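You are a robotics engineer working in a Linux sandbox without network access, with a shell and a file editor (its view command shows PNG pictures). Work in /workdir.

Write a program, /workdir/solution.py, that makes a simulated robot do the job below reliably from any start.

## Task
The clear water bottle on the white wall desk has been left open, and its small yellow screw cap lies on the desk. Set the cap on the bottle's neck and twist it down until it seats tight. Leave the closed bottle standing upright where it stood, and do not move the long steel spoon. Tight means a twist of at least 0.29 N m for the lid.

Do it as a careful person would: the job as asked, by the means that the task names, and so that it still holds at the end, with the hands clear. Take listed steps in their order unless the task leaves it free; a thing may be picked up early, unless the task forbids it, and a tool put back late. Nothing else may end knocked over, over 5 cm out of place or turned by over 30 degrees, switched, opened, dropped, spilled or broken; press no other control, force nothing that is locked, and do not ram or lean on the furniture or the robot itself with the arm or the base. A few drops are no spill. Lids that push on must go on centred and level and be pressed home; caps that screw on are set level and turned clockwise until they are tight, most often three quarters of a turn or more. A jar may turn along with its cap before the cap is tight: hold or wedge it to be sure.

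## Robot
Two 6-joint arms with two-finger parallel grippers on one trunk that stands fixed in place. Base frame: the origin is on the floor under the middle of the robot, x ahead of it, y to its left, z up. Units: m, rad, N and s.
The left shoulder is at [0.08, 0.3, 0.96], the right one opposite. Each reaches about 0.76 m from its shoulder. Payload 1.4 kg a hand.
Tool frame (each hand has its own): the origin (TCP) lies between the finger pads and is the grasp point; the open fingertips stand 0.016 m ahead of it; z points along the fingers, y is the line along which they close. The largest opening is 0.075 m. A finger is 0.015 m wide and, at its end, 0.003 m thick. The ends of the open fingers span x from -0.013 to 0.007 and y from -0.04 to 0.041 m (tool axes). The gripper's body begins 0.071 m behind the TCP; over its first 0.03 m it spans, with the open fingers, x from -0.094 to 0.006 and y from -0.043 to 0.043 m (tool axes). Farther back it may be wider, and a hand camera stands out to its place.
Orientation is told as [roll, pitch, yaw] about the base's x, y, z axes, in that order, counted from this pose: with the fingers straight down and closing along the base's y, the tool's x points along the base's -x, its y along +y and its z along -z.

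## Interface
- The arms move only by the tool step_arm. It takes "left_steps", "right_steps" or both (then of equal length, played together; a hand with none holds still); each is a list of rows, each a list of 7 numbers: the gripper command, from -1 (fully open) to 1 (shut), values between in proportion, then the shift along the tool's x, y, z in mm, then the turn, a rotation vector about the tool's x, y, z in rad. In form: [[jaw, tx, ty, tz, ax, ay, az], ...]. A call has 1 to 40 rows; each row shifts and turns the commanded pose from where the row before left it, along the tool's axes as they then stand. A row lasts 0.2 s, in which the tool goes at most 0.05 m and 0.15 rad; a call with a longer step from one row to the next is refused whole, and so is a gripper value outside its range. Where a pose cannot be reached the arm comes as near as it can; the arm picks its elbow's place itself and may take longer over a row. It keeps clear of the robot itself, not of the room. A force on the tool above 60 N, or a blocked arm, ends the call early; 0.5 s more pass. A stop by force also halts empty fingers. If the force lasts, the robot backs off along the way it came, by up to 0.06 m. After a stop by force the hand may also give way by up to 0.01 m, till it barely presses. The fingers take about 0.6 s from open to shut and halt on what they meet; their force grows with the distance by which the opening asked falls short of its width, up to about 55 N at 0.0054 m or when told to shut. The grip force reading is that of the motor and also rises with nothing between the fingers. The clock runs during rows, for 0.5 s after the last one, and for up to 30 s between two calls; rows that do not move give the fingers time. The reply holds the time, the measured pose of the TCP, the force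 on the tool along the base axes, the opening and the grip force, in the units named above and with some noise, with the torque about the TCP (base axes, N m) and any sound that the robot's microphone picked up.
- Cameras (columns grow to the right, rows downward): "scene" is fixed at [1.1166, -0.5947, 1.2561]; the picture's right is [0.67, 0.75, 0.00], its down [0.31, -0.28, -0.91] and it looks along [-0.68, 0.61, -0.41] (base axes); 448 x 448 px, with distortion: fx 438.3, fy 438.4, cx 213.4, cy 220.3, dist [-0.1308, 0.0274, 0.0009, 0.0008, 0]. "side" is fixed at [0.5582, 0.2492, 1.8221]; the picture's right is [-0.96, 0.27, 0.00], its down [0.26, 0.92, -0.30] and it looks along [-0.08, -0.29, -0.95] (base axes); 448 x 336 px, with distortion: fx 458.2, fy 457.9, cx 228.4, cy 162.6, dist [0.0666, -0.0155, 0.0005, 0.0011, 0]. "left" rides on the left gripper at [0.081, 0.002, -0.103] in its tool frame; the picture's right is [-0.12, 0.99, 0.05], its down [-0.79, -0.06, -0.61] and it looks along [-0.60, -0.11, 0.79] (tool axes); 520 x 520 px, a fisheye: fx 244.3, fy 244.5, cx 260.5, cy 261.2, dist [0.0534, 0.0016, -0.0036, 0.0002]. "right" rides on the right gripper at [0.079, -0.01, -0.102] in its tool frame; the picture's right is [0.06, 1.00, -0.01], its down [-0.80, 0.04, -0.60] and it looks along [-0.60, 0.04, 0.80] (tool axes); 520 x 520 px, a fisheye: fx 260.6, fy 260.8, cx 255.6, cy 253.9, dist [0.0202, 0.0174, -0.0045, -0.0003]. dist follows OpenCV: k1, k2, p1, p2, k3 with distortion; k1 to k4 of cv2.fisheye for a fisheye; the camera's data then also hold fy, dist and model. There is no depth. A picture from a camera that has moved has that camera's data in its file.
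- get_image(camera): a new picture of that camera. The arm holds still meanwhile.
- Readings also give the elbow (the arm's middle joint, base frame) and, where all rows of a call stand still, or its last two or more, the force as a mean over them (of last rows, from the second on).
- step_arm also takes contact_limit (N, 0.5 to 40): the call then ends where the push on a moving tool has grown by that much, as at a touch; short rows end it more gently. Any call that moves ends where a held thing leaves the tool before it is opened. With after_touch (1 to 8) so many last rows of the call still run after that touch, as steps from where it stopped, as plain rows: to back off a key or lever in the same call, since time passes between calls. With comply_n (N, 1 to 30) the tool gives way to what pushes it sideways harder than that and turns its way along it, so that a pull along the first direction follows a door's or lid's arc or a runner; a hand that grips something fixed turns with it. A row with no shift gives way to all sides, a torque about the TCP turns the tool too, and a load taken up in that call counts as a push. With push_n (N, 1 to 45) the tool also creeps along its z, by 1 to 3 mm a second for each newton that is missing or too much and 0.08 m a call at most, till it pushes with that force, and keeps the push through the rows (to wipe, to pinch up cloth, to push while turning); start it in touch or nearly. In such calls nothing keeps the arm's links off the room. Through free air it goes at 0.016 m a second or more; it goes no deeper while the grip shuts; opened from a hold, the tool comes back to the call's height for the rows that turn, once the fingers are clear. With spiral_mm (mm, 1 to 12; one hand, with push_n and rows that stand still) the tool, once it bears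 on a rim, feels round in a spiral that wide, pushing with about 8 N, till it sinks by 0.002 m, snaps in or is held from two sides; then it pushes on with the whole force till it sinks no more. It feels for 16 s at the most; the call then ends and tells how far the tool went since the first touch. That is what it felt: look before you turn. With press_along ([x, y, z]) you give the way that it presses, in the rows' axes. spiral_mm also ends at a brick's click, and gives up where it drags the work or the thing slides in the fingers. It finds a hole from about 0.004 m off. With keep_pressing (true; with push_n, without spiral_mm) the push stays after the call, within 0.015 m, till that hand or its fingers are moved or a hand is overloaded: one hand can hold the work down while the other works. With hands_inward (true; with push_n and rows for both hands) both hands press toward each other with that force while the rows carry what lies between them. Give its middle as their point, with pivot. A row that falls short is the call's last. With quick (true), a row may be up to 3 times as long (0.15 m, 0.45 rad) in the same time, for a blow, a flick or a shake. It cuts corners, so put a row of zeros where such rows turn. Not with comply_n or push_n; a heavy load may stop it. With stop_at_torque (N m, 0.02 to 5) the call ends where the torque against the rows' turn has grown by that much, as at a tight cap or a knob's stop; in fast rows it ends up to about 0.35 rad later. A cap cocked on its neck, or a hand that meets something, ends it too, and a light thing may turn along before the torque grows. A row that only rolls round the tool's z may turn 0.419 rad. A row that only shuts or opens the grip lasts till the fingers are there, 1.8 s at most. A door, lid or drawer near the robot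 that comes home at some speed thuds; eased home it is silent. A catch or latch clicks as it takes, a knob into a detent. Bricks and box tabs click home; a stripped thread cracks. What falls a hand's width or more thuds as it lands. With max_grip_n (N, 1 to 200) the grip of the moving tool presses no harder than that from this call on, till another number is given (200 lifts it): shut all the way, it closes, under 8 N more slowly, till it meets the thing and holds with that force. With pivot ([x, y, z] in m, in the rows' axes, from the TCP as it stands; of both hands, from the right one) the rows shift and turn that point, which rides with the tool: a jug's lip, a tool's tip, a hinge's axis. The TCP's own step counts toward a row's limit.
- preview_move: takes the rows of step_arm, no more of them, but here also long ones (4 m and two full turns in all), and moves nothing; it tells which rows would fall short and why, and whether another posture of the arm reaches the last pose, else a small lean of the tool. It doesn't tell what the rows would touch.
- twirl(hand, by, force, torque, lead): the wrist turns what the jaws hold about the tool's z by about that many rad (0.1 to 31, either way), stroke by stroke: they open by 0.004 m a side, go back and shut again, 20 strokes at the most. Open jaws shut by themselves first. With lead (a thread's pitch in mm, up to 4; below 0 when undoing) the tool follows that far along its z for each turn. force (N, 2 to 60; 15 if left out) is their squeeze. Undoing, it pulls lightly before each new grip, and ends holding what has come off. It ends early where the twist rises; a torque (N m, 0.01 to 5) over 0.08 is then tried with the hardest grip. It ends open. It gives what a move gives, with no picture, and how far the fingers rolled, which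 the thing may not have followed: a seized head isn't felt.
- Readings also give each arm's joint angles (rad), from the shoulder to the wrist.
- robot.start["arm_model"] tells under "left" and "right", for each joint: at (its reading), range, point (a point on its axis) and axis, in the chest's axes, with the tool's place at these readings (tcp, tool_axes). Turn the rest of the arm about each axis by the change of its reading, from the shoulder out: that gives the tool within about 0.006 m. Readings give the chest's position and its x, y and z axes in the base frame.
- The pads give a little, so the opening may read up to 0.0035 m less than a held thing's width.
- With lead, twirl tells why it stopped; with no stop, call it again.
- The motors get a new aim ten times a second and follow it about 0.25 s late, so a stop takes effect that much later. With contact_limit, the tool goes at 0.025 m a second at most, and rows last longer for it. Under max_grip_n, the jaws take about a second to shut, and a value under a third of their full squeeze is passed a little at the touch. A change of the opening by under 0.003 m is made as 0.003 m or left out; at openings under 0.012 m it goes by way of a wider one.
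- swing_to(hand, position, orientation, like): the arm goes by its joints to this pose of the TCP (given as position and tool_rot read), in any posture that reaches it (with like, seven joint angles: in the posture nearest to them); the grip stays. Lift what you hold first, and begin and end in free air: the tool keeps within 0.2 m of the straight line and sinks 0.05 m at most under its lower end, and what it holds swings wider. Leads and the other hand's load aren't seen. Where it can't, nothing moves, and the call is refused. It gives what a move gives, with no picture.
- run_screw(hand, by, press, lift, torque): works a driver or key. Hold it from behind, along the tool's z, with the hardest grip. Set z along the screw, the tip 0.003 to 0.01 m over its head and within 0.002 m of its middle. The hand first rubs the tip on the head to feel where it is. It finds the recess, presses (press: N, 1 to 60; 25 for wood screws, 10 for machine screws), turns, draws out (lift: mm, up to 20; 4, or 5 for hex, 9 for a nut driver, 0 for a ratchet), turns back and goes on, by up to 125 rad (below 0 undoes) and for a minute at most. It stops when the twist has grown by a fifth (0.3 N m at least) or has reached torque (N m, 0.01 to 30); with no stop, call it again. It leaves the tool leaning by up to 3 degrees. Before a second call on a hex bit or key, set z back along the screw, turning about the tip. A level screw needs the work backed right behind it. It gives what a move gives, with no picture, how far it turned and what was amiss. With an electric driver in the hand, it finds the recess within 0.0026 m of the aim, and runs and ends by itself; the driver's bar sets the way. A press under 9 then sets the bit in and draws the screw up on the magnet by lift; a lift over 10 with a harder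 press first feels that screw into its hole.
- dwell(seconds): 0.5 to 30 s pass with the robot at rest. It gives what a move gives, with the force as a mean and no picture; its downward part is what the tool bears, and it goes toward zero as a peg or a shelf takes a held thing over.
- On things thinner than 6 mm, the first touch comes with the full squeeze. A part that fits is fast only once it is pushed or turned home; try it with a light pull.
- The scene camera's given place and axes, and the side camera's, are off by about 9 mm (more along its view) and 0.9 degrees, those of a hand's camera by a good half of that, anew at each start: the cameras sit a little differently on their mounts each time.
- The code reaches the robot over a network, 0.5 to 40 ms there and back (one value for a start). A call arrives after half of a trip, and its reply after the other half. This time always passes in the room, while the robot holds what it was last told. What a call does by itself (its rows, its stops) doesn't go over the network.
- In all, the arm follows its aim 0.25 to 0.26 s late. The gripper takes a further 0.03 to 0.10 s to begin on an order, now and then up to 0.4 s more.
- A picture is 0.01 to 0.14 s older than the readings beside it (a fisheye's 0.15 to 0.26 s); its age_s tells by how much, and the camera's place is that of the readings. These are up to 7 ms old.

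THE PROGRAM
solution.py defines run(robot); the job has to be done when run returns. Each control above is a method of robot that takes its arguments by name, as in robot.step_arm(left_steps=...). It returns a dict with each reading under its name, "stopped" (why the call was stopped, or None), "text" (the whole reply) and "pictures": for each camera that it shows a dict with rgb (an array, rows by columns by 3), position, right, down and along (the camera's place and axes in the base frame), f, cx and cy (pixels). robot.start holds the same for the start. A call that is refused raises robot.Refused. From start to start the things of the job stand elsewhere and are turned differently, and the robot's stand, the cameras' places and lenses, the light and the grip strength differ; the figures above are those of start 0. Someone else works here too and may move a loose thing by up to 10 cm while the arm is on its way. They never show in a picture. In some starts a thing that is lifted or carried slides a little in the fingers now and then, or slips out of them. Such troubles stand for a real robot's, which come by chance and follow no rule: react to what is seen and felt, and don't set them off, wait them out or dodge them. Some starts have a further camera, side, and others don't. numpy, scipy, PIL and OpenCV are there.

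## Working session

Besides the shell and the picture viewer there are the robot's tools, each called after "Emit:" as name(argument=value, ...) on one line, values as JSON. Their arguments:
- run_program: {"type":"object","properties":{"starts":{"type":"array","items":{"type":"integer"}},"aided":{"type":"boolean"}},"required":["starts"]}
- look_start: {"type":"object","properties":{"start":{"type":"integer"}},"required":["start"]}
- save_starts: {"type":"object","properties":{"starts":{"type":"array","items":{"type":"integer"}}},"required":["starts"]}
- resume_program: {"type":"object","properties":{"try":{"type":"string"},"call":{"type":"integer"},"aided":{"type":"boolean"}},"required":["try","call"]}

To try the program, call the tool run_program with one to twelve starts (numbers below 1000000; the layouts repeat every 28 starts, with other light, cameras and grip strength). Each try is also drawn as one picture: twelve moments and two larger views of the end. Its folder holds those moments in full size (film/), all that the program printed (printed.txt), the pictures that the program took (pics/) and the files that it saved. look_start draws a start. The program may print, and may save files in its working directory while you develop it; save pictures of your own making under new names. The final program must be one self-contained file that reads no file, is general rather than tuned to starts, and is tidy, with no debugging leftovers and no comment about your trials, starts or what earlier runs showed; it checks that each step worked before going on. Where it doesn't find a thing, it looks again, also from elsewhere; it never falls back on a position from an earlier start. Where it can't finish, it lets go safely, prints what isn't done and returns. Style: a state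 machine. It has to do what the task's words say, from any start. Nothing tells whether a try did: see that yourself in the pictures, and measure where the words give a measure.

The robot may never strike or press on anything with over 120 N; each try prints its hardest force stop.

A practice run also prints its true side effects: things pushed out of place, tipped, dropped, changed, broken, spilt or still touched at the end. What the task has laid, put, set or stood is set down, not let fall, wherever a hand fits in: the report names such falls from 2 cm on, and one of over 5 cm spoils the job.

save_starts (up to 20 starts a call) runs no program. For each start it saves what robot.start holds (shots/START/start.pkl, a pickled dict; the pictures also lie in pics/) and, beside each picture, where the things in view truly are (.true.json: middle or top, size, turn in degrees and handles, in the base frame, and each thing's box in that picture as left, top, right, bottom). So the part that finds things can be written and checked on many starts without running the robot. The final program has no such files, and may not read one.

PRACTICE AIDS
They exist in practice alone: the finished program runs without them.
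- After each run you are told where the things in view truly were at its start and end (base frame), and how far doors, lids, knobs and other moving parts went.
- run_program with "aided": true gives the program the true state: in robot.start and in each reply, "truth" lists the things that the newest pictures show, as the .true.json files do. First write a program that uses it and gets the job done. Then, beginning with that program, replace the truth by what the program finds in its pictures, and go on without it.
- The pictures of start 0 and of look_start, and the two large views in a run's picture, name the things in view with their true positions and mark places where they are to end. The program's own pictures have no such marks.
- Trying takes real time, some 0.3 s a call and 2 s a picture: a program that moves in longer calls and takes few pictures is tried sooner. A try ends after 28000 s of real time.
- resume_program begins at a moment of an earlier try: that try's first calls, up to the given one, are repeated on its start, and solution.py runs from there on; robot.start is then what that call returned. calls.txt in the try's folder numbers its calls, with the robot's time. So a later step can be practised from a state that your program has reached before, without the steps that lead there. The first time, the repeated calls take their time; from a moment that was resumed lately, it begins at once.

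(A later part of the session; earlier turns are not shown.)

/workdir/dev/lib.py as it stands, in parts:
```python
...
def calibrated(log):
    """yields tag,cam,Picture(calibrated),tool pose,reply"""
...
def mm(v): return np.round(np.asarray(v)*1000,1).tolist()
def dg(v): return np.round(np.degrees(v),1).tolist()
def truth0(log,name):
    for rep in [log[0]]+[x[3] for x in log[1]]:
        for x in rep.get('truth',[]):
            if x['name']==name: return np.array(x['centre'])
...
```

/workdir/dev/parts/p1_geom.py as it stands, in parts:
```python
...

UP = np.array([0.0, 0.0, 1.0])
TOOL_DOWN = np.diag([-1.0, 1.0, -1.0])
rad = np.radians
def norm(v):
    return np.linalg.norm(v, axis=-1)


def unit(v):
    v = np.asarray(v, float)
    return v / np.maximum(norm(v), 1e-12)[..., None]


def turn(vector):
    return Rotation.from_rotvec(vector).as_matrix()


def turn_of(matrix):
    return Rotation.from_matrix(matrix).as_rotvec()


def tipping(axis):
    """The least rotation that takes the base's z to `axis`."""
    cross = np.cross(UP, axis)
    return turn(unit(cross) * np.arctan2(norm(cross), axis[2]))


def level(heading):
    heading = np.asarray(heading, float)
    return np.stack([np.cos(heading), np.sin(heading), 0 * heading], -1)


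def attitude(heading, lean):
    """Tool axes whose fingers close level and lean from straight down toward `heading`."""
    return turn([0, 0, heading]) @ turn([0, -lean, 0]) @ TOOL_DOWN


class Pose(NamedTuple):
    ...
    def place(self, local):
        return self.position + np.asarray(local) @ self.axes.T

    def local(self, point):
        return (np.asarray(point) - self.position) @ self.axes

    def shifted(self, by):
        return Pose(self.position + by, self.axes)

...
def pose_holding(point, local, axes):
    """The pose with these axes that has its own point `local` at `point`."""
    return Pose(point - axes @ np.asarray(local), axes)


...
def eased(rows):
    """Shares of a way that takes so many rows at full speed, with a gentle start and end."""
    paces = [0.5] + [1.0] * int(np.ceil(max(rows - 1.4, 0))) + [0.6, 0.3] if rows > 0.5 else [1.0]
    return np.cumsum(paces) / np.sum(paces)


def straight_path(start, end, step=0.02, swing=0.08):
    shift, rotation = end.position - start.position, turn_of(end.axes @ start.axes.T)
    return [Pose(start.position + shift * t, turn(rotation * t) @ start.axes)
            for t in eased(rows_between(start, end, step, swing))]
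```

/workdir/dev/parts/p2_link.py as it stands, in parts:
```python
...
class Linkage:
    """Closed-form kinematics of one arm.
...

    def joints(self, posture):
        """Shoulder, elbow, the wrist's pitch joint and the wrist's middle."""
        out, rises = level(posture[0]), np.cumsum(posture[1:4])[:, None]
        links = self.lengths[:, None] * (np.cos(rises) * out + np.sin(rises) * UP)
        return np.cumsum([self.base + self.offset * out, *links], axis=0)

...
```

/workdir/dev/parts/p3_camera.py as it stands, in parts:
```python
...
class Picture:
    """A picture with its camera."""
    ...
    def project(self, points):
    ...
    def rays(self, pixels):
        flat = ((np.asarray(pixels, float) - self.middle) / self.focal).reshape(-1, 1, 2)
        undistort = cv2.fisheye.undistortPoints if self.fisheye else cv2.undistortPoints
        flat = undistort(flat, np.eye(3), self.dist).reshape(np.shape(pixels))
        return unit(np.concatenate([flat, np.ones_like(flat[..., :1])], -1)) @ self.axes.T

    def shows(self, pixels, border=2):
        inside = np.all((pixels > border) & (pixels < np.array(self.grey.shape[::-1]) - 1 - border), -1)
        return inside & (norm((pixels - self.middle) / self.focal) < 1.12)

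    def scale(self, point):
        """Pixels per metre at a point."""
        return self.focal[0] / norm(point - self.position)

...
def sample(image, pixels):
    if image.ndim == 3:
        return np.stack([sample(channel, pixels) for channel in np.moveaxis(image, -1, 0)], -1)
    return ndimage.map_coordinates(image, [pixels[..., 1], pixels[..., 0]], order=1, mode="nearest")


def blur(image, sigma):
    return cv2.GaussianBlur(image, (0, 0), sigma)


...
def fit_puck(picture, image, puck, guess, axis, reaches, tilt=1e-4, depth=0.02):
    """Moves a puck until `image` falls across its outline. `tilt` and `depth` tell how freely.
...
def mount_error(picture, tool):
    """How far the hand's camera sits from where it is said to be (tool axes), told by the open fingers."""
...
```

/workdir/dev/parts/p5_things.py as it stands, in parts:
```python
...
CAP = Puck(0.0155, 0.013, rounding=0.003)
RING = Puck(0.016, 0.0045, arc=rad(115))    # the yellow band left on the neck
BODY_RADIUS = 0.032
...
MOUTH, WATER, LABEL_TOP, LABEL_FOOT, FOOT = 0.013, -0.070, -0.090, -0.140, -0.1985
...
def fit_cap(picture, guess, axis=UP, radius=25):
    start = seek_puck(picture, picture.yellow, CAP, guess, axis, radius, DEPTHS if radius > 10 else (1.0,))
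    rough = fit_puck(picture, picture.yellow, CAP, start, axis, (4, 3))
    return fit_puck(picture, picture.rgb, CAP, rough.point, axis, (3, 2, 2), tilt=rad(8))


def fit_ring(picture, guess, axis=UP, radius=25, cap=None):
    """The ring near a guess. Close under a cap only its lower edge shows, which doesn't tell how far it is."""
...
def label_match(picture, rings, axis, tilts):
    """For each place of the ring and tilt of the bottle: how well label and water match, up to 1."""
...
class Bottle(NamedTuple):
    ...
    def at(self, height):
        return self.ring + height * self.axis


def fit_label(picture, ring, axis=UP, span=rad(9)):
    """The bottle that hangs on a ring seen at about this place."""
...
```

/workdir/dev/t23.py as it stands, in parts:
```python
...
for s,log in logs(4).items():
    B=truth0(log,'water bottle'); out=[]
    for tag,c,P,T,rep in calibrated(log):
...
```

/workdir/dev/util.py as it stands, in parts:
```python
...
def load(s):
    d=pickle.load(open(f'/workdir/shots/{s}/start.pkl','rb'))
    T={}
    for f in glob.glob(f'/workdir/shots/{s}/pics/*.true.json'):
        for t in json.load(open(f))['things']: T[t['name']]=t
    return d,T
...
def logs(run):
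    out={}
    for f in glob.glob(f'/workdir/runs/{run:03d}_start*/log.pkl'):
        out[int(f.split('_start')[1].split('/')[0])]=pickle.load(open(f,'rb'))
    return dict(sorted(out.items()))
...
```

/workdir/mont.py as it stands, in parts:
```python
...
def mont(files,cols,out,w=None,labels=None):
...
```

View /workdir/m1.png

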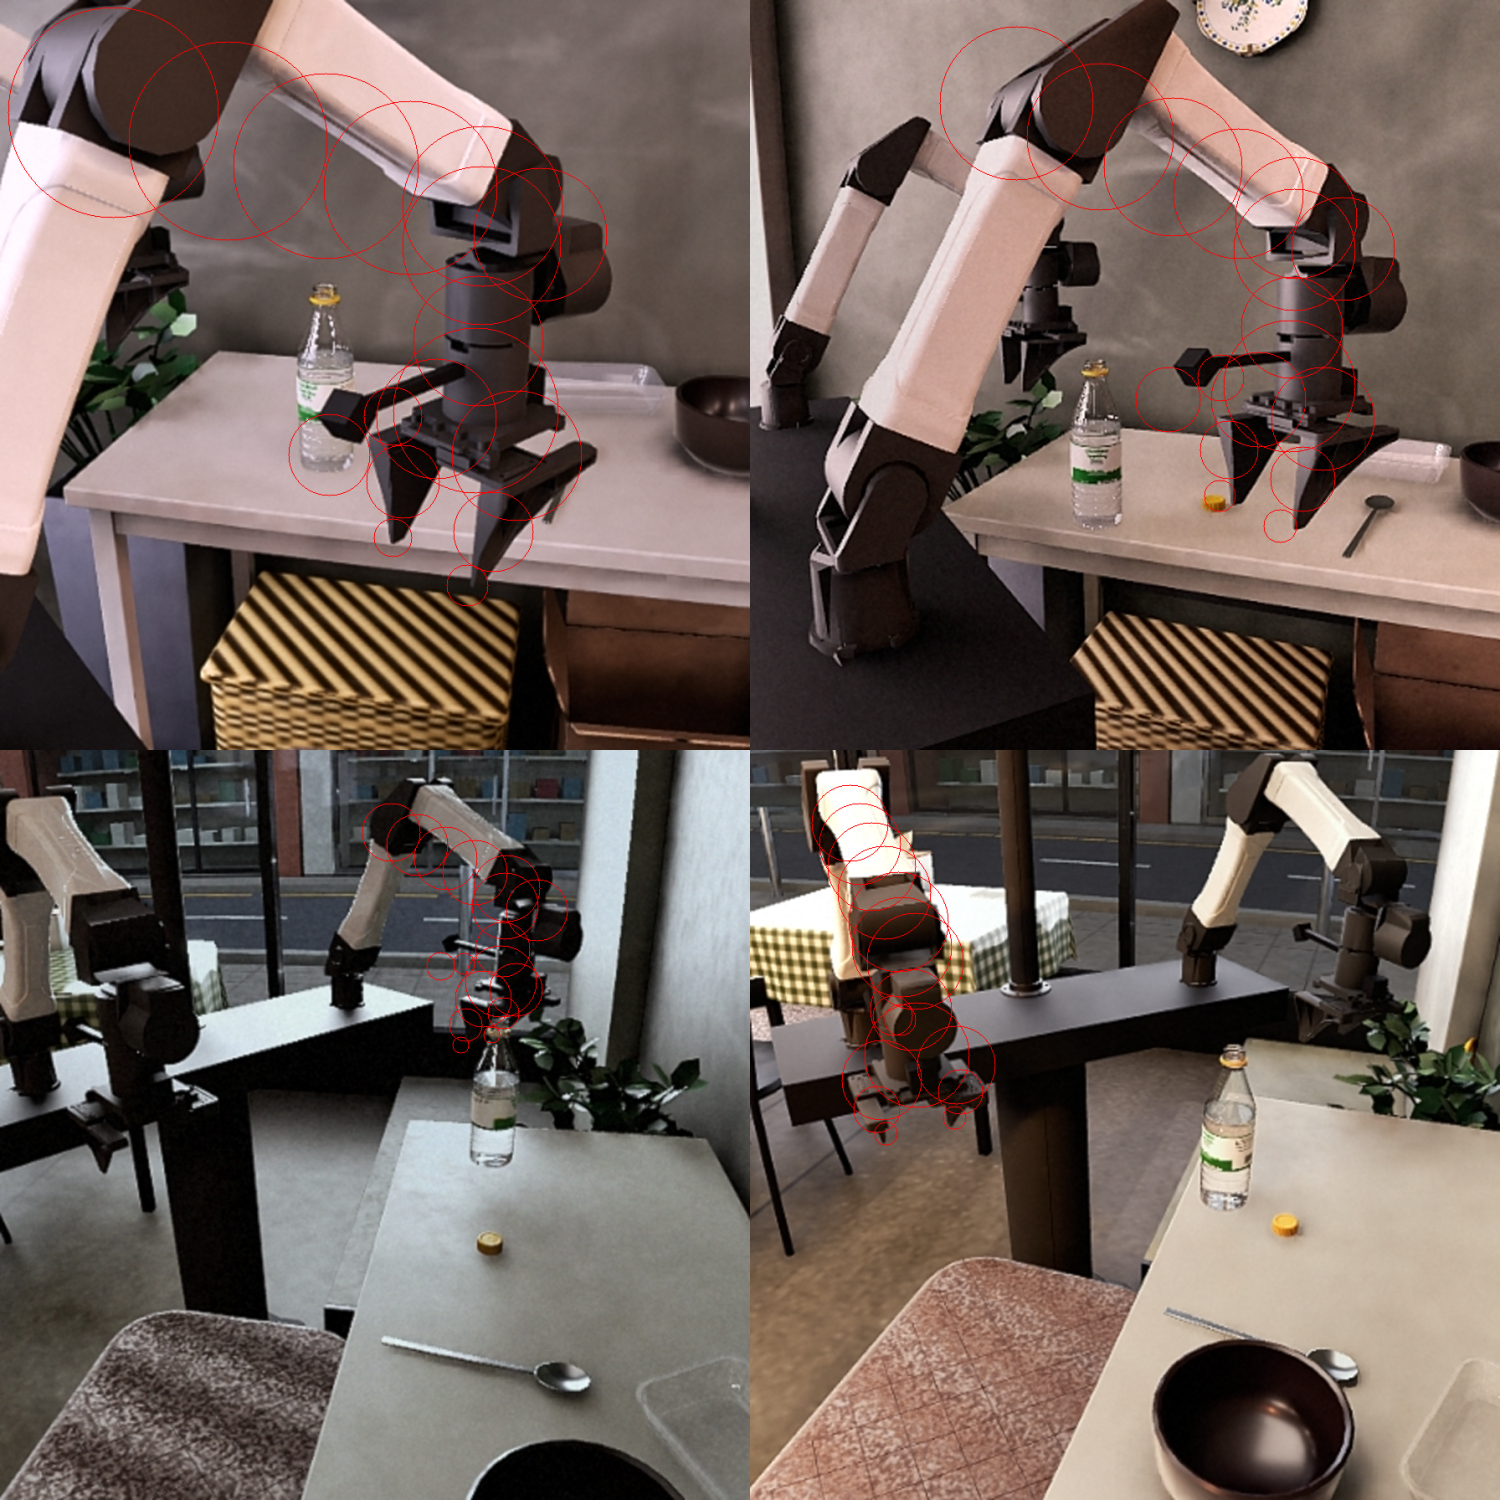

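```bash
cd /workdir/dev; cat > parts/p6_find.py <<'E'


# ------------------------------------------------------------ finding things

WORKING_HEIGHTS = 0.8, 1.1      # where the arms can work on a neck
CELL = 0.005
CELLS = np.stack(np.meshgrid(*[np.arange(-70, 71) * CELL] * 2, [0.0], indexing="ij"), -1)[:, :, 0]


def yellow_rays(picture, count):
    """Toward the spots that stand out most in yellow."""
    tint = picture.yellow / (blur(picture.grey, 1.5) + 60)
    lift = np.max([blur(tint, size) - blur(tint, 2.5 * size) for size in (1.5, 3, 6, 12)], axis=0)
    rows, columns = np.nonzero((lift == ndimage.maximum_filter(lift, 9)) & (lift > 0.03))
    pixels = np.stack([columns, rows], -1)[np.argsort(-lift[rows, columns])].astype(float)
    pixels = pixels[picture.shows(pixels)][:count]
    return picture.rays(pixels) if len(pixels) else []


def fit_bottle(picture, guess, reach=0.02):
    """The open bottle whose ring lies within `reach` of a guess."""
    bottle = fit_label(picture, fit_ring(picture, guess, radius=reach * picture.scale(guess)).point)
    ring = fit_puck(picture, picture.yellow, RING, bottle.ring, bottle.axis, (2, 2), depth=0.001)
    bottle = fit_label(picture, ring.point)
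    return bottle._replace(match=bottle.match * min(1.0, ring.share / 0.8))


def find_bottle(picture):
    """The bottle anywhere in a picture, or None."""
    steps = np.linspace(-rad(8), rad(8), 7)
    tilts = np.array([[a, b, 0] for a in steps for b in steps])
    guesses = []
    for ray in yellow_rays(picture, 18):
        rings = picture.position + np.geomspace(0.1, 0.9, 45)[:, None] * ray
        rings = np.repeat(rings[(rings[:, 2] > WORKING_HEIGHTS[0]) & (rings[:, 2] < WORKING_HEIGHTS[1])], len(tilts), 0)
        if len(rings):
            match = label_match(picture, rings, UP, np.resize(tilts, rings.shape))
            guesses.append((match.max(), rings[match.argmax()]))
    guesses.sort(key=lambda guess: -guess[0])
    bottles = [fit_bottle(picture, ring) for _, ring in guesses[:5]]
    return max((bottle for bottle in bottles if bottle.match > 0.5), key=lambda bottle: bottle.match, default=None)


def find_cap(picture, foot, axis=UP):
    """The middle of the cap, which lies on the plane through `foot`, or None."""
    best, found = 0.0, None
    for ray in yellow_rays(picture, 8):
        distance = ((foot - picture.position) @ axis + CAP.height / 2) / min(ray @ axis, -1e-3)
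        guess = picture.position + distance * ray
        if 0.05 < distance < 0.9 and norm(guess - foot) < 0.5:
            cap = fit_cap(picture, guess, axis, 12)
            fits = abs(np.log(norm(cap.point - picture.position) / distance)) < 0.2
            inside = sample(blur(picture.yellow / (picture.grey + 60), 1.0), picture.project(cap.point)[None])[0]
            if fits and cap.share > 0.7 and inside > 0.4 and cap.share * inside > best:
                ray = unit(cap.point - picture.position)
                best, found = cap.share * inside, picture.position + distance * ray
    return found


def bare_desk(picture, bottle, cap):
    """Which of the CELLS round the bottle's foot show bare desk."""
    foot = bottle.at(FOOT)
    points = foot + CELLS @ tipping(bottle.axis).T
    pixels = picture.project(points)
    colours = sample(np.log(blur(picture.rgb, 1.2) + 20), pixels)
    changes = norm(np.concatenate(np.gradient(colours, axis=(0, 1)), -1))
    spine = picture.project(bottle.at(np.linspace(FOOT, MOUTH, 20)[:, None]))
    hidden = norm(pixels[:, :, None] - spine).min(-1) < 1.2 * BODY_RADIUS * picture.scale(bottle.at(LABEL_TOP))
    plain = ndimage.binary_opening(picture.shows(pixels) & ~hidden & (changes < 0.05), iterations=3)
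    patches = ndimage.label(plain)[0]
    beside = patches[plain & (norm(CELLS) < 0.07)]
    if not len(beside):
        return np.zeros_like(plain)
    bare = (patches == np.bincount(beside).argmax()) | (norm(CELLS) < 0.045)
    return bare if cap is None else bare | (norm(points - cap) < 0.04)
E
cat > t25.py <<'E'
from lib import *
import sys
ims=[];lab=[]
run=int(sys.argv[1])
for s,log in logs(run).items():
    B=truth0(log,'water bottle');C=truth0(log,'lid'); out=[]; U=np.zeros(CELLS.shape[:2]); 
    for tag,c,P,T,rep in calibrated(log):
        if T is None or not tag.startswith('s'): continue
        b=find_bottle(P)
        if b is None: out.append('none'); continue
        cap=find_cap(P,b.at(FOOT),b.axis); Rt=tipping(b.axis)
        out.append('m%.2f '%b.match+('nocap' if cap is None else 'cap %s'%np.round(mm((cap-b.at(FOOT))@Rt-(C-B+UP*0.1065))).astype(int)[:2]))
        m=bare_desk(P,b,cap); U+=m
        if tag in('s0','surveyN','surveyF'):
            top=sample(P.rgb,P.project(b.at(FOOT)+CELLS@Rt.T))[...,::-1].astype(np.uint8).copy()
            top[m&~ndimage.binary_erosion(m)]=(0,0,255)
            ims.append(np.ascontiguousarray(top[::-1,::-1])); lab.append(f'{s} {tag} {c[0]}')
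    ims.append(np.repeat(np.minimum(U*60+(U>0)*60,255)[::-1,::-1,None],3,2).astype(np.uint8)); lab.append(f'{s}')
    print(s,' | '.join(out))
mont(ims,7,'/workdir/m1.png',w=250,labels=lab)
E
python t25.py 10
```

```text
1 m0.63 cap [-1 -1] | m0.67 cap [-2  0] | m0.59 cap [-1 -6] | m0.52 cap [ -7 -10]
4 m0.80 cap [-9 -5] | m0.77 cap [-14  -6] | m0.74 cap [-4 -7] | none
6 m0.57 cap [0 0] | m0.60 cap [-2 -1] | m0.50 cap [-2  8] | m0.76 cap [ -4 -10]
7 m0.69 nocap | m0.79 nocap | m0.67 nocap | m0.64 cap [-4 -5]
12 m0.65 cap [ 19 -11] | m0.66 cap [ 2 -1] | m0.58 cap [ 21 -21] | m0.69 cap [ 2 -4]
19 m0.80 cap [-4  8] | m0.89 nocap | m0.65 cap [-2  5] | m0.73 cap [ 1 -3]
21 m0.79 cap [-2 -1] | m0.84 cap [ 4 -3] | m0.73 cap [ 2 -1] | m0.72 cap [-3 -6]
23 m0.65 cap [ 0 -1] | m0.70 cap [-2 -1] | m0.58 cap [ 2 -3] | none
24 m0.66 cap [-9 -1] | m0.72 cap [-7 -4] | m0.62 nocap | none
27 m0.64 cap [ 149 -174] | m0.65 nocap | m0.57 cap [0 0] | m0.65 cap [-1 -4]
38 m0.77 cap [-10  -2] | m0.82 cap [-10   1] | m0.76 cap [-4 -4] | none
45 m0.78 cap [9 4] | m0.70 cap [6 7] | m0.78 cap [12  6] | none
```

View /workdir/m1.png

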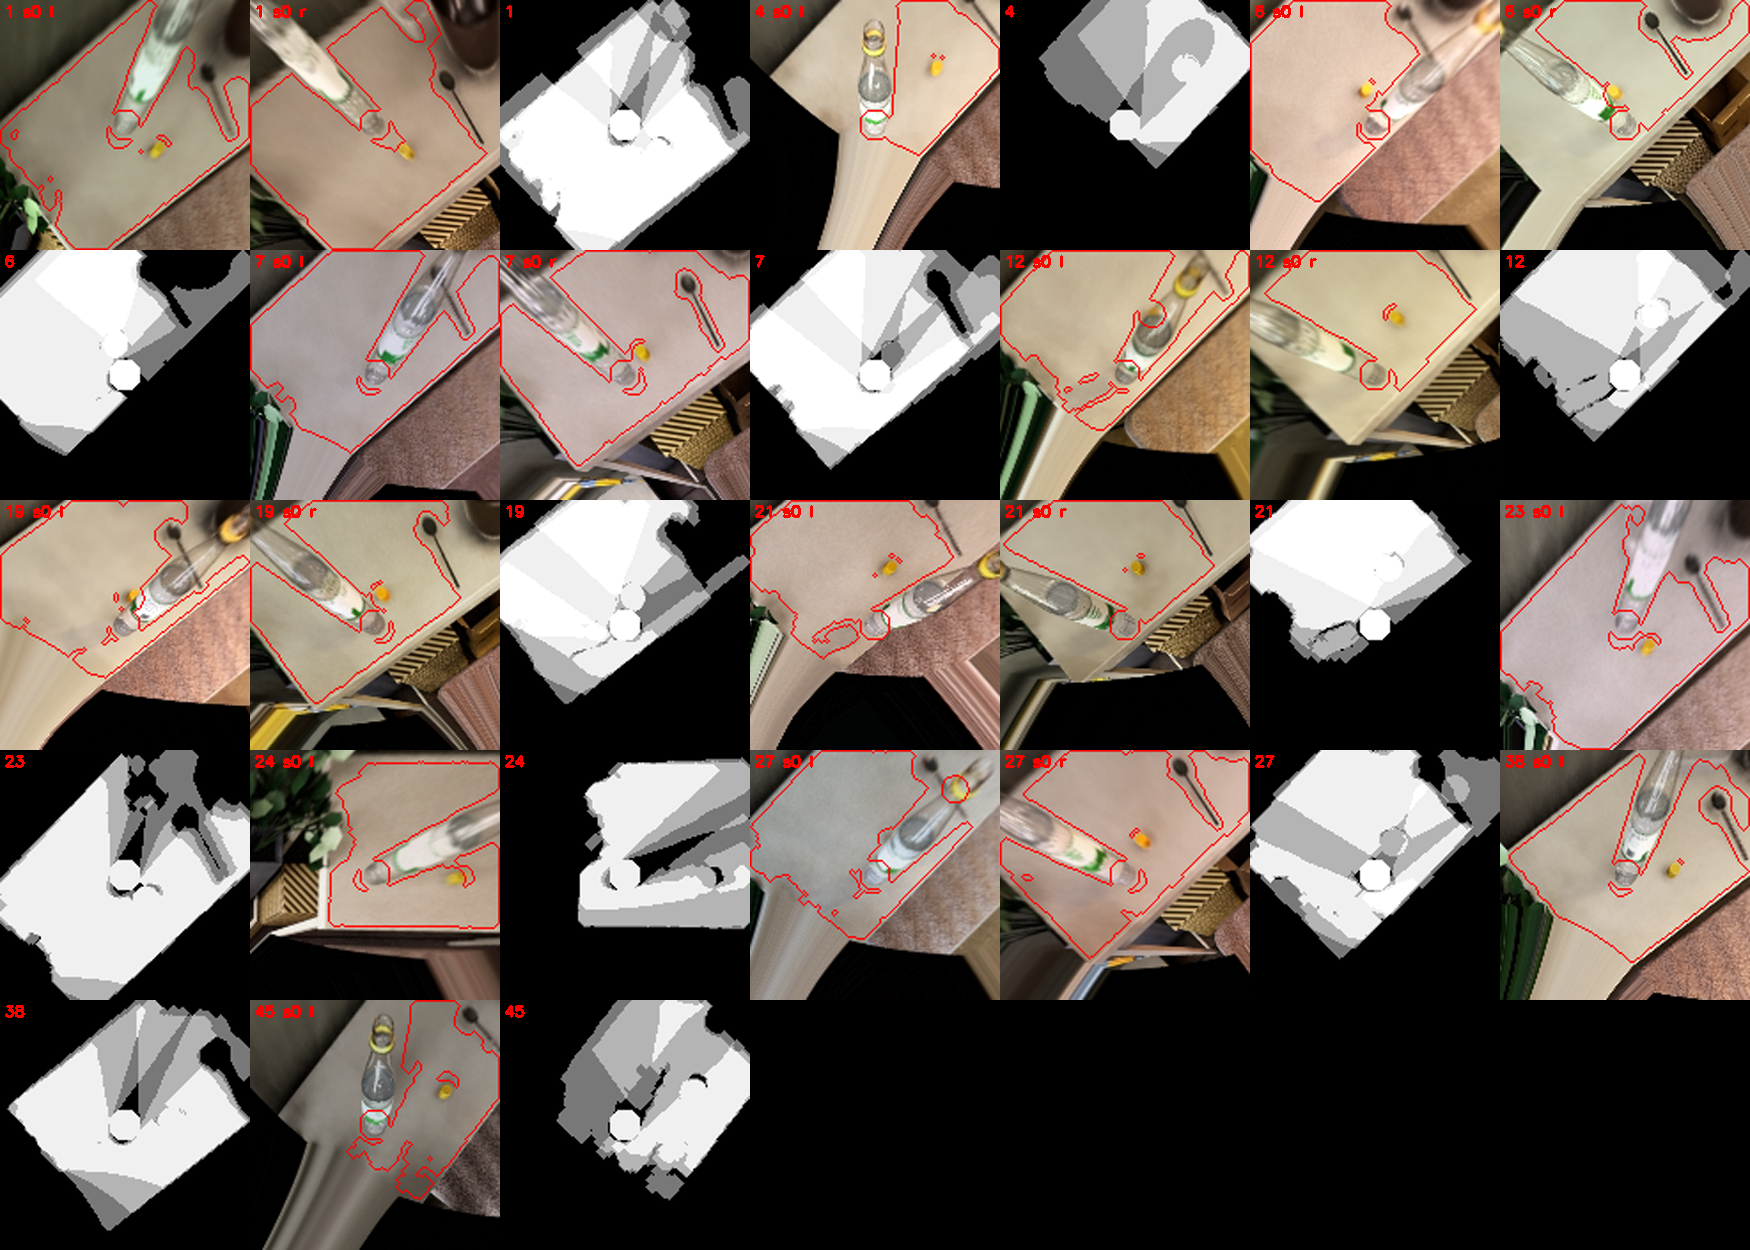

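```bash
cd /workdir/dev; cp -r parts parts_old; python - <<'E'
import re
# ---- geometry: batch-capable attitude
s=open('parts/p1_geom.py').read()
s=s.replace('''    return turn([0, 0, heading]) @ turn([0, -lean, 0]) @ TOOL_DOWN
''','''    return spin(Z, heading) @ spin(Y, -lean) @ TOOL_DOWN
''')
s=s.replace('''UP = np.array([0.0, 0.0, 1.0])
''','''X, Y, Z = np.eye(3)
UP = Z
''')
s=s.replace('''def turn_of(matrix):''','''def spin(axis, angles):
    return turn(np.multiply.outer(angles, axis))


def turn_of(matrix):''')
s=s.rstrip()+'\n'
open('parts/p1_geom.py','w').write(s)

s=open('parts/p2_link.py').read()
a=s.index('    def joints(self, posture):')
s=s[:a]+'''    def frames(self, postures):
        """The places of elbow, pitch joint and TCP, and the tool's axes."""
        heading, bends, yaw, roll = postures[:, 0], postures[:, 1:4], postures[:, 4], postures[:, 5]
        out, rises = level(heading)[:, None], np.cumsum(bends, 1)[..., None]
        links = self.lengths[:, None] * (np.cos(rises) * out + np.sin(rises) * UP)
        elbow, pitch, wrist = np.moveaxis(self.base + self.offset * out + np.cumsum(links, 1), 1, 0)
        axes = attitude(heading, bends.sum(1) + np.pi / 2) @ spin(X, -yaw) @ spin(Z, -roll)
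        return elbow, pitch, wrist - axes @ self.wrist, axes

    def pose(self, posture):
        _, _, position, axes = self.frames(posture[None])
        return Pose(position[0], axes[0])
'''
open('parts/p2_link.py','w').write(s)

s=open('parts/p6_find.py').read()
s=s.replace('''def find_cap(picture, foot, axis=UP):
    """The middle of the cap, which lies on the plane through `foot`, or None."""
    best, found = 0.0, None
    for ray in yellow_rays(picture, 8):
        distance = ((foot - picture.position) @ axis + CAP.height / 2) / min(ray @ axis, -1e-3)
        guess = picture.position + distance * ray
        if 0.05 < distance < 0.9 and norm(guess - foot) < 0.5:
''','''def find_cap(picture, bottle):
    """The middle of the cap, which lies on the desk beside the bottle, or None."""
    foot, axis = bottle.at(FOOT), bottle.axis
    best, found = 0.0, None
    for ray in yellow_rays(picture, 8):
        distance = ((foot - picture.position) @ axis + CAP.height / 2) / min(ray @ axis, -1e-3)
        guess = picture.position + distance * ray
        if distance > 0 and norm(guess - foot) < 0.5 and norm(np.cross(bottle.ring - guess, ray)) > 0.025:
''')
s=s.replace("(changes < 0.05)","(changes < 0.08)")
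a=s.index('    beside = patches')
s=s[:a]+'''    beside = np.bincount(patches[plain & (norm(CELLS) < 0.08)], minlength=1)
    bare = np.isin(patches, np.flatnonzero(beside > 30)) | (norm(CELLS) < 0.05)
    return bare if cap is None else bare | (norm(points - cap) < 0.045)
'''
open('parts/p6_find.py','w').write(s)
s=open('t25.py').read()
s=s.replace("find_cap(P,b.at(FOOT),b.axis)","find_cap(P,b)")
open('t25.py','w').write(s)
E
cat > parts/p4_arm.py <<'E'


# -------------------------------------------------------------------- arms

OPENING = 0.075
PLAY = rad([0.15, 0.65, 0.55, 0.35, 0.35, 0.4])     # about how far friction lets each joint trail
# balls that cover fingers, gripper, wrist and camera: x, y, z (tool axes) and radius
HAND_BALLS = np.array([[-0.003, 0.04, 0.004, 0.014], [-0.003, -0.04, 0.004, 0.014],
                       [-0.015, 0.046, -0.03, 0.022], [-0.015, -0.046, -0.03, 0.022],
                       [-0.035, 0.055, -0.072, 0.034], [-0.035, -0.055, -0.072, 0.034],
                       [-0.044, 0, -0.095, 0.052], [-0.044, 0, -0.166, 0.042], [-0.1, 0, -0.17, 0.042],
                       [0.03, 0, -0.115, 0.018], [0.082, 0, -0.105, 0.024]])
FOREARM = np.linspace(0, 1, 5)
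BALL_RADII = np.array([*HAND_BALLS[:, 3], *np.full(len(FOREARM), 0.05)])
CLEARANCE = 0.02


class Trouble(Exception):
    """A step did not work out."""


class Room(NamedTuple):
    """What an arm keeps off: balls, and a floor."""
    middles: np.ndarray
    radii: np.ndarray
    floor: float

    def clearance(self, balls):
        gaps = (norm(balls[..., None, :] - self.middles) - self.radii).min(-1)
        return (np.minimum(gaps, balls[..., 2] - self.floor) - BALL_RADII).min(-1)


class Arm:
    """One arm with its camera.

    Its commands lead each joint by what friction makes it trail, and its poses
    are the readings turned by `skew`, so that upright things are seen upright.
    """

    def __init__(self, robot, name):
        self.robot, self.name = robot, name
        self.link = Linkage(robot.start["arm_model"][name], np.array(robot.start["chest position"]))
        self.side = np.sign(self.link.base[1])
        self.skew = np.eye(3)
        self.read(robot.start)
        self.command = self.reading
        self.jaw = -1.0
        self.leads = np.array([-PLAY, PLAY])        # for a falling and for a rising joint
        self.rising = np.ones(6, int)
        picture = Picture(robot.start["pictures"][name])
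        self.camera = Pose(self.reading.local(picture.position), self.reading.axes.T @ picture.axes)
        self.mounts = [mount_error(picture, self.reading)]

    def read(self, reply):
        value = lambda key: np.array(reply[f"{self.name}_{key}"], float)
        axes = Rotation.from_euler("xyz", value("tool_rot")).as_matrix() @ TOOL_DOWN
        self.reading = Pose(value("position"), axes)
        self.force, self.moment = value("contact_force"), value("moment")
        self.width = float(value("width"))

    @property
    def pose(self):
        return Pose(self.reading.position, self.skew @ self.reading.axes)

    @property
    def posture(self):
        return self.link.solve(self.reading)[0]

    def solve(self, pose):
        return self.link.solve(Pose(pose.position, self.skew.T @ pose.axes))

    def reaches(self, *poses):
        return all(self.solve(pose)[1] > 0.12 for pose in poses)

    def balls(self, postures):
        elbow, pitch, position, axes = self.link.frames(np.reshape(postures, (-1, 6)))
        hand = position[:, None] + HAND_BALLS[:, :3] @ (self.skew @ axes).transpose(0, 2, 1)
        forearm = pitch[:, None] + FOREARM[:, None] * (elbow - pitch)[:, None]
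        return np.concatenate([hand, forearm], 1).reshape(*np.shape(postures)[:-1], -1, 3)

    def look(self):
        """A picture of the hand's camera, which also tells where the tool has come to."""
        picture = Picture(self.robot.get_image(camera=self.name)["pictures"][self.name])
        self.reading = pose_holding(picture.position, self.camera.position, picture.axes @ self.camera.axes.T)
        if len(self.mounts) < 3 and self.jaw == -1:
            self.mounts.append(mount_error(picture, self.reading))
        picture.position = self.pose.place(self.camera.position + np.median(self.mounts, axis=0))
        picture.axes = self.skew @ picture.axes
        return picture

    def level_by(self, axis):
        """Takes an axis in the last picture for upright. Gives what becomes of that picture's points."""
        rotation, about = tipping(axis).T, self.reading.position
        self.skew = rotation @ self.skew
        return lambda point: about + rotation @ (point - about)

    def send(self, commands, rest=0, **options):
        """Runs through commanded poses, a row for each, and rests for some rows."""
        poses = [self.command, *commands]
        rows = [[self.jaw, *(1000 * a.local(b.position)).tolist(), *turn_of(a.axes.T @ b.axes).tolist()]
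                for a, b in zip(poses, poses[1:])]
        rows += [[self.jaw, 0, 0, 0, 0, 0, 0]] * rest
        for first in range(0, len(rows), 40):
            try:
                reply = self.robot.step_arm(**{f"{self.name}_steps": rows[first:first + 40]}, **options)
            except self.robot.Refused as refusal:
                raise Trouble(f"a move of the {self.name} arm was refused: {refusal}")
            self.read(reply)
            if reply["stopped"] or "out of reach" in reply["text"]:
                self.command = self.reading
                raise Trouble(f"the {self.name} arm was stopped: {reply['stopped'] or 'out of reach'}")
            self.command = poses[min(first + 40, len(commands))]

    def drive(self, postures, rest=2, free=True):
        """Takes the joints along a way. After a move through free air it learns how far they trail."""
        joints = np.arange(6)
        reached, command = self.posture, self.link.solve(self.command)[0]
        moved, rising, commands = np.zeros(6, bool), self.rising, []
        for posture in postures:
            moving = np.abs(posture - reached) > rad(0.05)
            rising = np.where(moving, posture > reached, rising)
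            reached = np.where(moving, posture, reached)
            command = np.where(moving, posture + self.leads[rising, joints], command)
            moved |= moving
            commands.append(self.link.pose(command))
        self.send(commands, rest)
        if free:
            miss = moved * np.clip(reached - self.posture, -2 * PLAY, 2 * PLAY)
            self.leads[rising, joints] += miss
            self.leads[1 - rising, joints] += miss * (rising == self.rising)
            band = np.clip(self.leads[1] - self.leads[0], 0.5 * PLAY, 3 * PLAY)
            self.leads[1 - rising, joints] = self.leads[rising, joints] + np.where(rising, -band, band)
        self.rising = rising

    def follow(self, path, **options):
        postures, spares = zip(*map(self.solve, path))
        if min(spares) < 0:
            raise Trouble(f"the {self.name} arm cannot reach {path[-1].position.round(2)}")
        self.drive(postures, **options)

    def move(self, target, step=0.012, **options):
        self.follow(straight_path(self.pose, target, step), **options)

    def swing(self, target, room):
        """Goes by the joints, which stays within reach, and round what is in the way."""
        start, (end, spare) = self.posture, self.solve(target)
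        if spare < 0:
            raise Trouble(f"the {self.name} arm cannot reach {target.position.round(2)}")
        bulges = np.random.default_rng(0).normal(size=(400, 6)) * np.linspace(0, 0.6, 400)[:, None]
        shares = np.linspace(0, 1, 25)[:, None]
        ways = start + shares * (end - start) + np.sin(np.pi * shares) * bulges[:, None]
        balls = self.balls(ways)
        gaps, lengths = room.clearance(balls), norm(np.diff(balls, axis=1)).max(-1)
        wanted = np.minimum(0.06, np.minimum(gaps[0, 0] + 0.3 * shares, gaps[0, -1] + 0.3 * (1 - shares)))[:, 0]
        costs = lengths.sum(1) + 20 * np.maximum(wanted - gaps, 0).max(1)
        usable = (gaps.min(1) > min(CLEARANCE, gaps[0, 0], gaps[0, -1]) - 0.005) & self.link.allows(ways).all(1)
        if not usable.any():
            raise Trouble(f"the {self.name} arm finds no clear way to {target.position.round(2)}")
        best = np.argmin(np.where(usable, costs, np.inf))
        rows = np.cumsum([0, *np.maximum(lengths[best] / 0.025, np.abs(np.diff(ways[best], axis=0)).sum(1) / 0.11)])
        shares = np.interp(eased(rows[-1]) * rows[-1], rows, shares[:, 0])[:, None]
        self.drive(start + shares * (end - start) + np.sin(np.pi * shares) * bulges[best])

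    def relax(self):
        """Stops pressing on what the hand touches."""
        self.send([self.link.pose(self.posture + self.leads.mean(0))], rest=1)

    def open(self, width=OPENING):
        self.jaw = 1 - 2 * width / OPENING
        self.send([], rest=3)

    def shut(self, force):
        self.jaw = 1.0
        self.send([], rest=2, max_grip_n=force)
E
cat >> parts/p2_link.py <<'E'

    def allows(self, postures):
        """Whether postures keep off the joints' ends, with the elbow up."""
        bends = -postures[..., 1:4]
        inside = (bends > self.bend_limits[:, 0]) & (bends < self.bend_limits[:, 1])
        return (inside.all(-1) & (bends[..., 1] > 0.1) & (np.abs(postures[..., 4]) < 0.8 * self.yaw_limit)
                & (np.abs(postures[..., 5]) < self.roll_limit))
E
cat > parts/p7_plan.py <<'E'


# ----------------------------------------------------------------- planning

CAP_LEANS = rad([38, 34, 42, 30, 26])       # any more, and the camera under the hand meets the desk
STANDOFF = 0.09                             # where the hand waits before the cap
NECK_GRIP, NECK_HEIGHT = np.array([-0.002, 0, 0.008]), 0.004
HOLD_LEAN, HOLD_HEIGHT = rad(76), -0.092
WATCH_LEAN, WATCH_GAP = rad(66), 0.125
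LIFT = 0.02
BOTTLE_HEIGHTS = np.linspace(FOOT, 0.015, 15)
BOTTLE_RADII = np.interp(BOTTLE_HEIGHTS, [WATER, -0.01], [BODY_RADIUS + 0.002, RING.radius + 0.002])


def cap_grip(lean, above=0.001):
    """The place of the cap's middle in the hand when the fingertips end so far above its lower rim."""
    return np.array([0.005, 0, 0.016]) + attitude(0, lean).T @ [0.001, 0, CAP.height / 2 - above]


def room_round(ring):
    return Room(ring + BOTTLE_HEIGHTS[:, None] * UP, BOTTLE_RADII, ring[2] + FOOT)


def headings(near, far, ring):
    """The turning hand's headings beside the holding one: at a stroke's start, when it seats, at the end."""
    return np.sort(far.link.bearing(ring) - near.side * rad([56, 86, 110]))[::-1]


def workable(near, far, ring, lean):
    """Whether one hand can hold a bottle that stands here and the other turn its cap."""
    first, middle, last = headings(near, far, ring)
    bearing = far.link.bearing(ring)
    beyond = ring + 0.006 * level(near.link.bearing(ring))
    turning = [pose_holding(beyond + height * UP, cap_grip(lean) + gap * Z, attitude(heading, lean))
               for heading, height, gap in ((last, 0.018, 0), (first, 0.018, 0), (middle, 0.04, 0),
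                                            (middle, 0.04, 0.05))]
    holding = Pose(ring + HOLD_HEIGHT * UP + 0.018 * level(bearing), attitude(bearing, HOLD_LEAN))
    return far.reaches(holding) and near.reaches(*turning)


def cap_approaches(arm, cap):
    """Headings and leans with which the arm gets to the cap, the handiest first, and the room that they take."""
    for swerve in rad([0, -12, 12, -24, 24, -36, 36, -48, 48]):
        for lean in CAP_LEANS:
            heading = arm.link.bearing(cap) + swerve
            poses = [pose_holding(cap, cap_grip(lean) + gap * Z, attitude(heading, lean))
                     for gap in np.linspace(0, STANDOFF, 4)]
            if arm.reaches(*poses, poses[0].shifted(0.012 * level(arm.link.bearing(cap)))):
                yield heading, lean, arm.balls([arm.solve(pose)[0] for pose in poses])


def plan_work(near, far, ring, cap, bare):
    """The nearest place for the bottle that lets the work be done, and the heading and lean for the cap."""
    approaches = list(cap_approaches(near, cap))
    free = ndimage.distance_transform_edt(np.pad(ndimage.binary_closing(bare, iterations=2), 1))[1:-1, 1:-1] * CELL
    offsets = CELLS[::2, ::2][((free > 0.065) & (norm(CELLS) > 0.03))[::2, ::2]]
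    for offset in [np.zeros(3), *offsets[np.argsort(norm(offsets))]]:
        moved = offset.any()
        way = np.linspace(0, 1, 20)[:, None] * offset
        to_cap = norm((ring + way - cap)[:, :2])
        if to_cap.min() < min(0.065, to_cap[0]):
            continue
        if ndimage.map_coordinates(free, (way[:, :2] - CELLS[0, 0, :2]).T / CELL, order=0).min() < 0.02 and moved:
            continue
        room = room_round(ring + offset)._replace(floor=0.0)
        slack = 0.012 * moved
        leans = {}
        for heading, lean, balls in approaches:
            if room.clearance(balls).min() > CLEARANCE + slack:
                if lean not in leans:
                    leans[lean] = workable(near, far, ring + offset + slack * X, lean)
                if leans[lean]:
                    return ring + offset, heading, lean
    raise Trouble("there is no place where both hands can work on the bottle")
E
cat > t26.py <<'E'
from lib import *
import time
class FakeRobot:
    def __init__(s,start): s.start=start
for s in range(28):
    d,T=load(s); r=FakeRobot(d)
    L,R=Arm(r,'left'),Arm(r,'right')
    B=np.array(T['water bottle']['centre'])+UP*0.092
    C=np.array(T['lid']['centre']) if 'lid' in T else np.array([0.635,0.145,B[2]-0.192])
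    N,F=(L,R) if B[1]>-0.05 else (R,L)
    t=time.time()
    try:
        W,h,l=plan_work(N,F,B,C,np.ones(CELLS.shape[:2],bool))
        print(s,'move',mm((W-B)[:2]),'swerve',dg(h-N.link.bearing(C)),'lean',dg(l),'%.1fs'%(time.time()-t),'workable',[int(workable(N,F,B,l)) for l in CAP_LEANS], 'maxclear %.3f'%max(room_round(B)._replace(floor=0).clearance(b).min() for _,_,b in cap_approaches(N,C)))
    except Exception as e: print(s,repr(e))
E
python t26.py
```

```text
0 Trouble('there is no place where both hands can work on the bottle')
1 move [-140.0, 70.0] swerve 24.0 lean 42.0 0.3s workable [0, 0, 0, 0, 0] maxclear 0.040
2 move [0.0, 0.0] swerve 0.0 lean 30.0 0.0s workable [1, 1, 1, 1, 1] maxclear 0.039
3 move [-10.0, 30.0] swerve 24.0 lean 38.0 0.0s workable [1, 1, 1, 1, 0] maxclear 0.019
4 move [10.0, -30.0] swerve 0.0 lean 38.0 0.0s workable [0, 0, 0, 0, 0] maxclear 0.106
5 move [-20.0, 30.0] swerve 48.0 lean 38.0 0.1s workable [1, 1, 1, 1, 1] maxclear 0.001
6 move [-20.0, -50.0] swerve -48.0 lean 42.0 0.1s workable [1, 1, 1, 1, 0] maxclear -0.019
7 move [-40.0, 100.0] swerve 24.0 lean 42.0 0.1s workable [0, 0, 0, 0, 0] maxclear -0.047
8 move [-70.0, 10.0] swerve 48.0 lean 38.0 0.3s workable [0, 0, 0, 0, 0] maxclear 0.015
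9 move [-70.0, 70.0] swerve 48.0 lean 42.0 0.6s workable [0, 0, 0, 0, 0] maxclear 0.051
10 move [-80.0, 20.0] swerve 24.0 lean 42.0 0.1s workable [0, 0, 0, 0, 0] maxclear 0.009
11 move [0.0, 0.0] swerve 0.0 lean 38.0 0.0s workable [1, 1, 1, 1, 1] maxclear 0.089
12 move [0.0, 50.0] swerve 36.0 lean 42.0 0.1s workable [1, 1, 1, 1, 1] maxclear -0.005
13 move [-30.0, 40.0] swerve 48.0 lean 42.0 0.1s workable [0, 0, 0, 0, 0] maxclear 0.037
14 move [-40.0, -10.0] swerve 36.0 lean 42.0 0.1s workable [0, 0, 0, 0, 0] maxclear 0.051
15 move [10.0, 30.0] swerve 0.0 lean 26.0 0.0s workable [1, 1, 1, 1, 1] maxclear 0.010
16 move [-20.0, 30.0] swerve 48.0 lean 42.0 0.0s workable [1, 1, 1, 1, 0] maxclear 0.001
17 move [0.0, 0.0] swerve 0.0 lean 38.0 0.0s workable [1, 1, 1, 1, 1] maxclear 0.099
18 move [-10.0, 30.0] swerve 24.0 lean 30.0 0.0s workable [1, 1, 1, 1, 1] maxclear 0.008
19 move [-90.0, -20.0] swerve -36.0 lean 38.0 0.2s workable [1, 1, 1, 1, 0] maxclear -0.037
20 move [-10.0, -30.0] swerve 0.0 lean 38.0 0.0s workable [0, 0, 0, 0, 0] maxclear 0.104
21 move [0.0, 0.0] swerve -36.0 lean 34.0 0.0s workable [1, 1, 1, 1, 1] maxclear 0.029
22 move [0.0, 0.0] swerve 48.0 lean 42.0 0.0s workable [1, 1, 1, 1, 1] maxclear 0.021
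23 move [-180.0, 110.0] swerve 0.0 lean 42.0 0.4s workable [0, 0, 0, 0, 0] maxclear 0.022
24 move [0.0, 0.0] swerve 0.0 lean 38.0 0.0s workable [1, 1, 1, 1, 1] maxclear 0.137
25 move [-20.0, 30.0] swerve 36.0 lean 42.0 0.0s workable [1, 0, 1, 0, 0] maxclear 0.005
26 move [-110.0, 60.0] swerve 48.0 lean 38.0 1.0s workable [0, 0, 0, 0, 0] maxclear 0.037
27 move [-40.0, 50.0] swerve 48.0 lean 30.0 0.2s workable [1, 1, 1, 1, 1] maxclear -0.006
```

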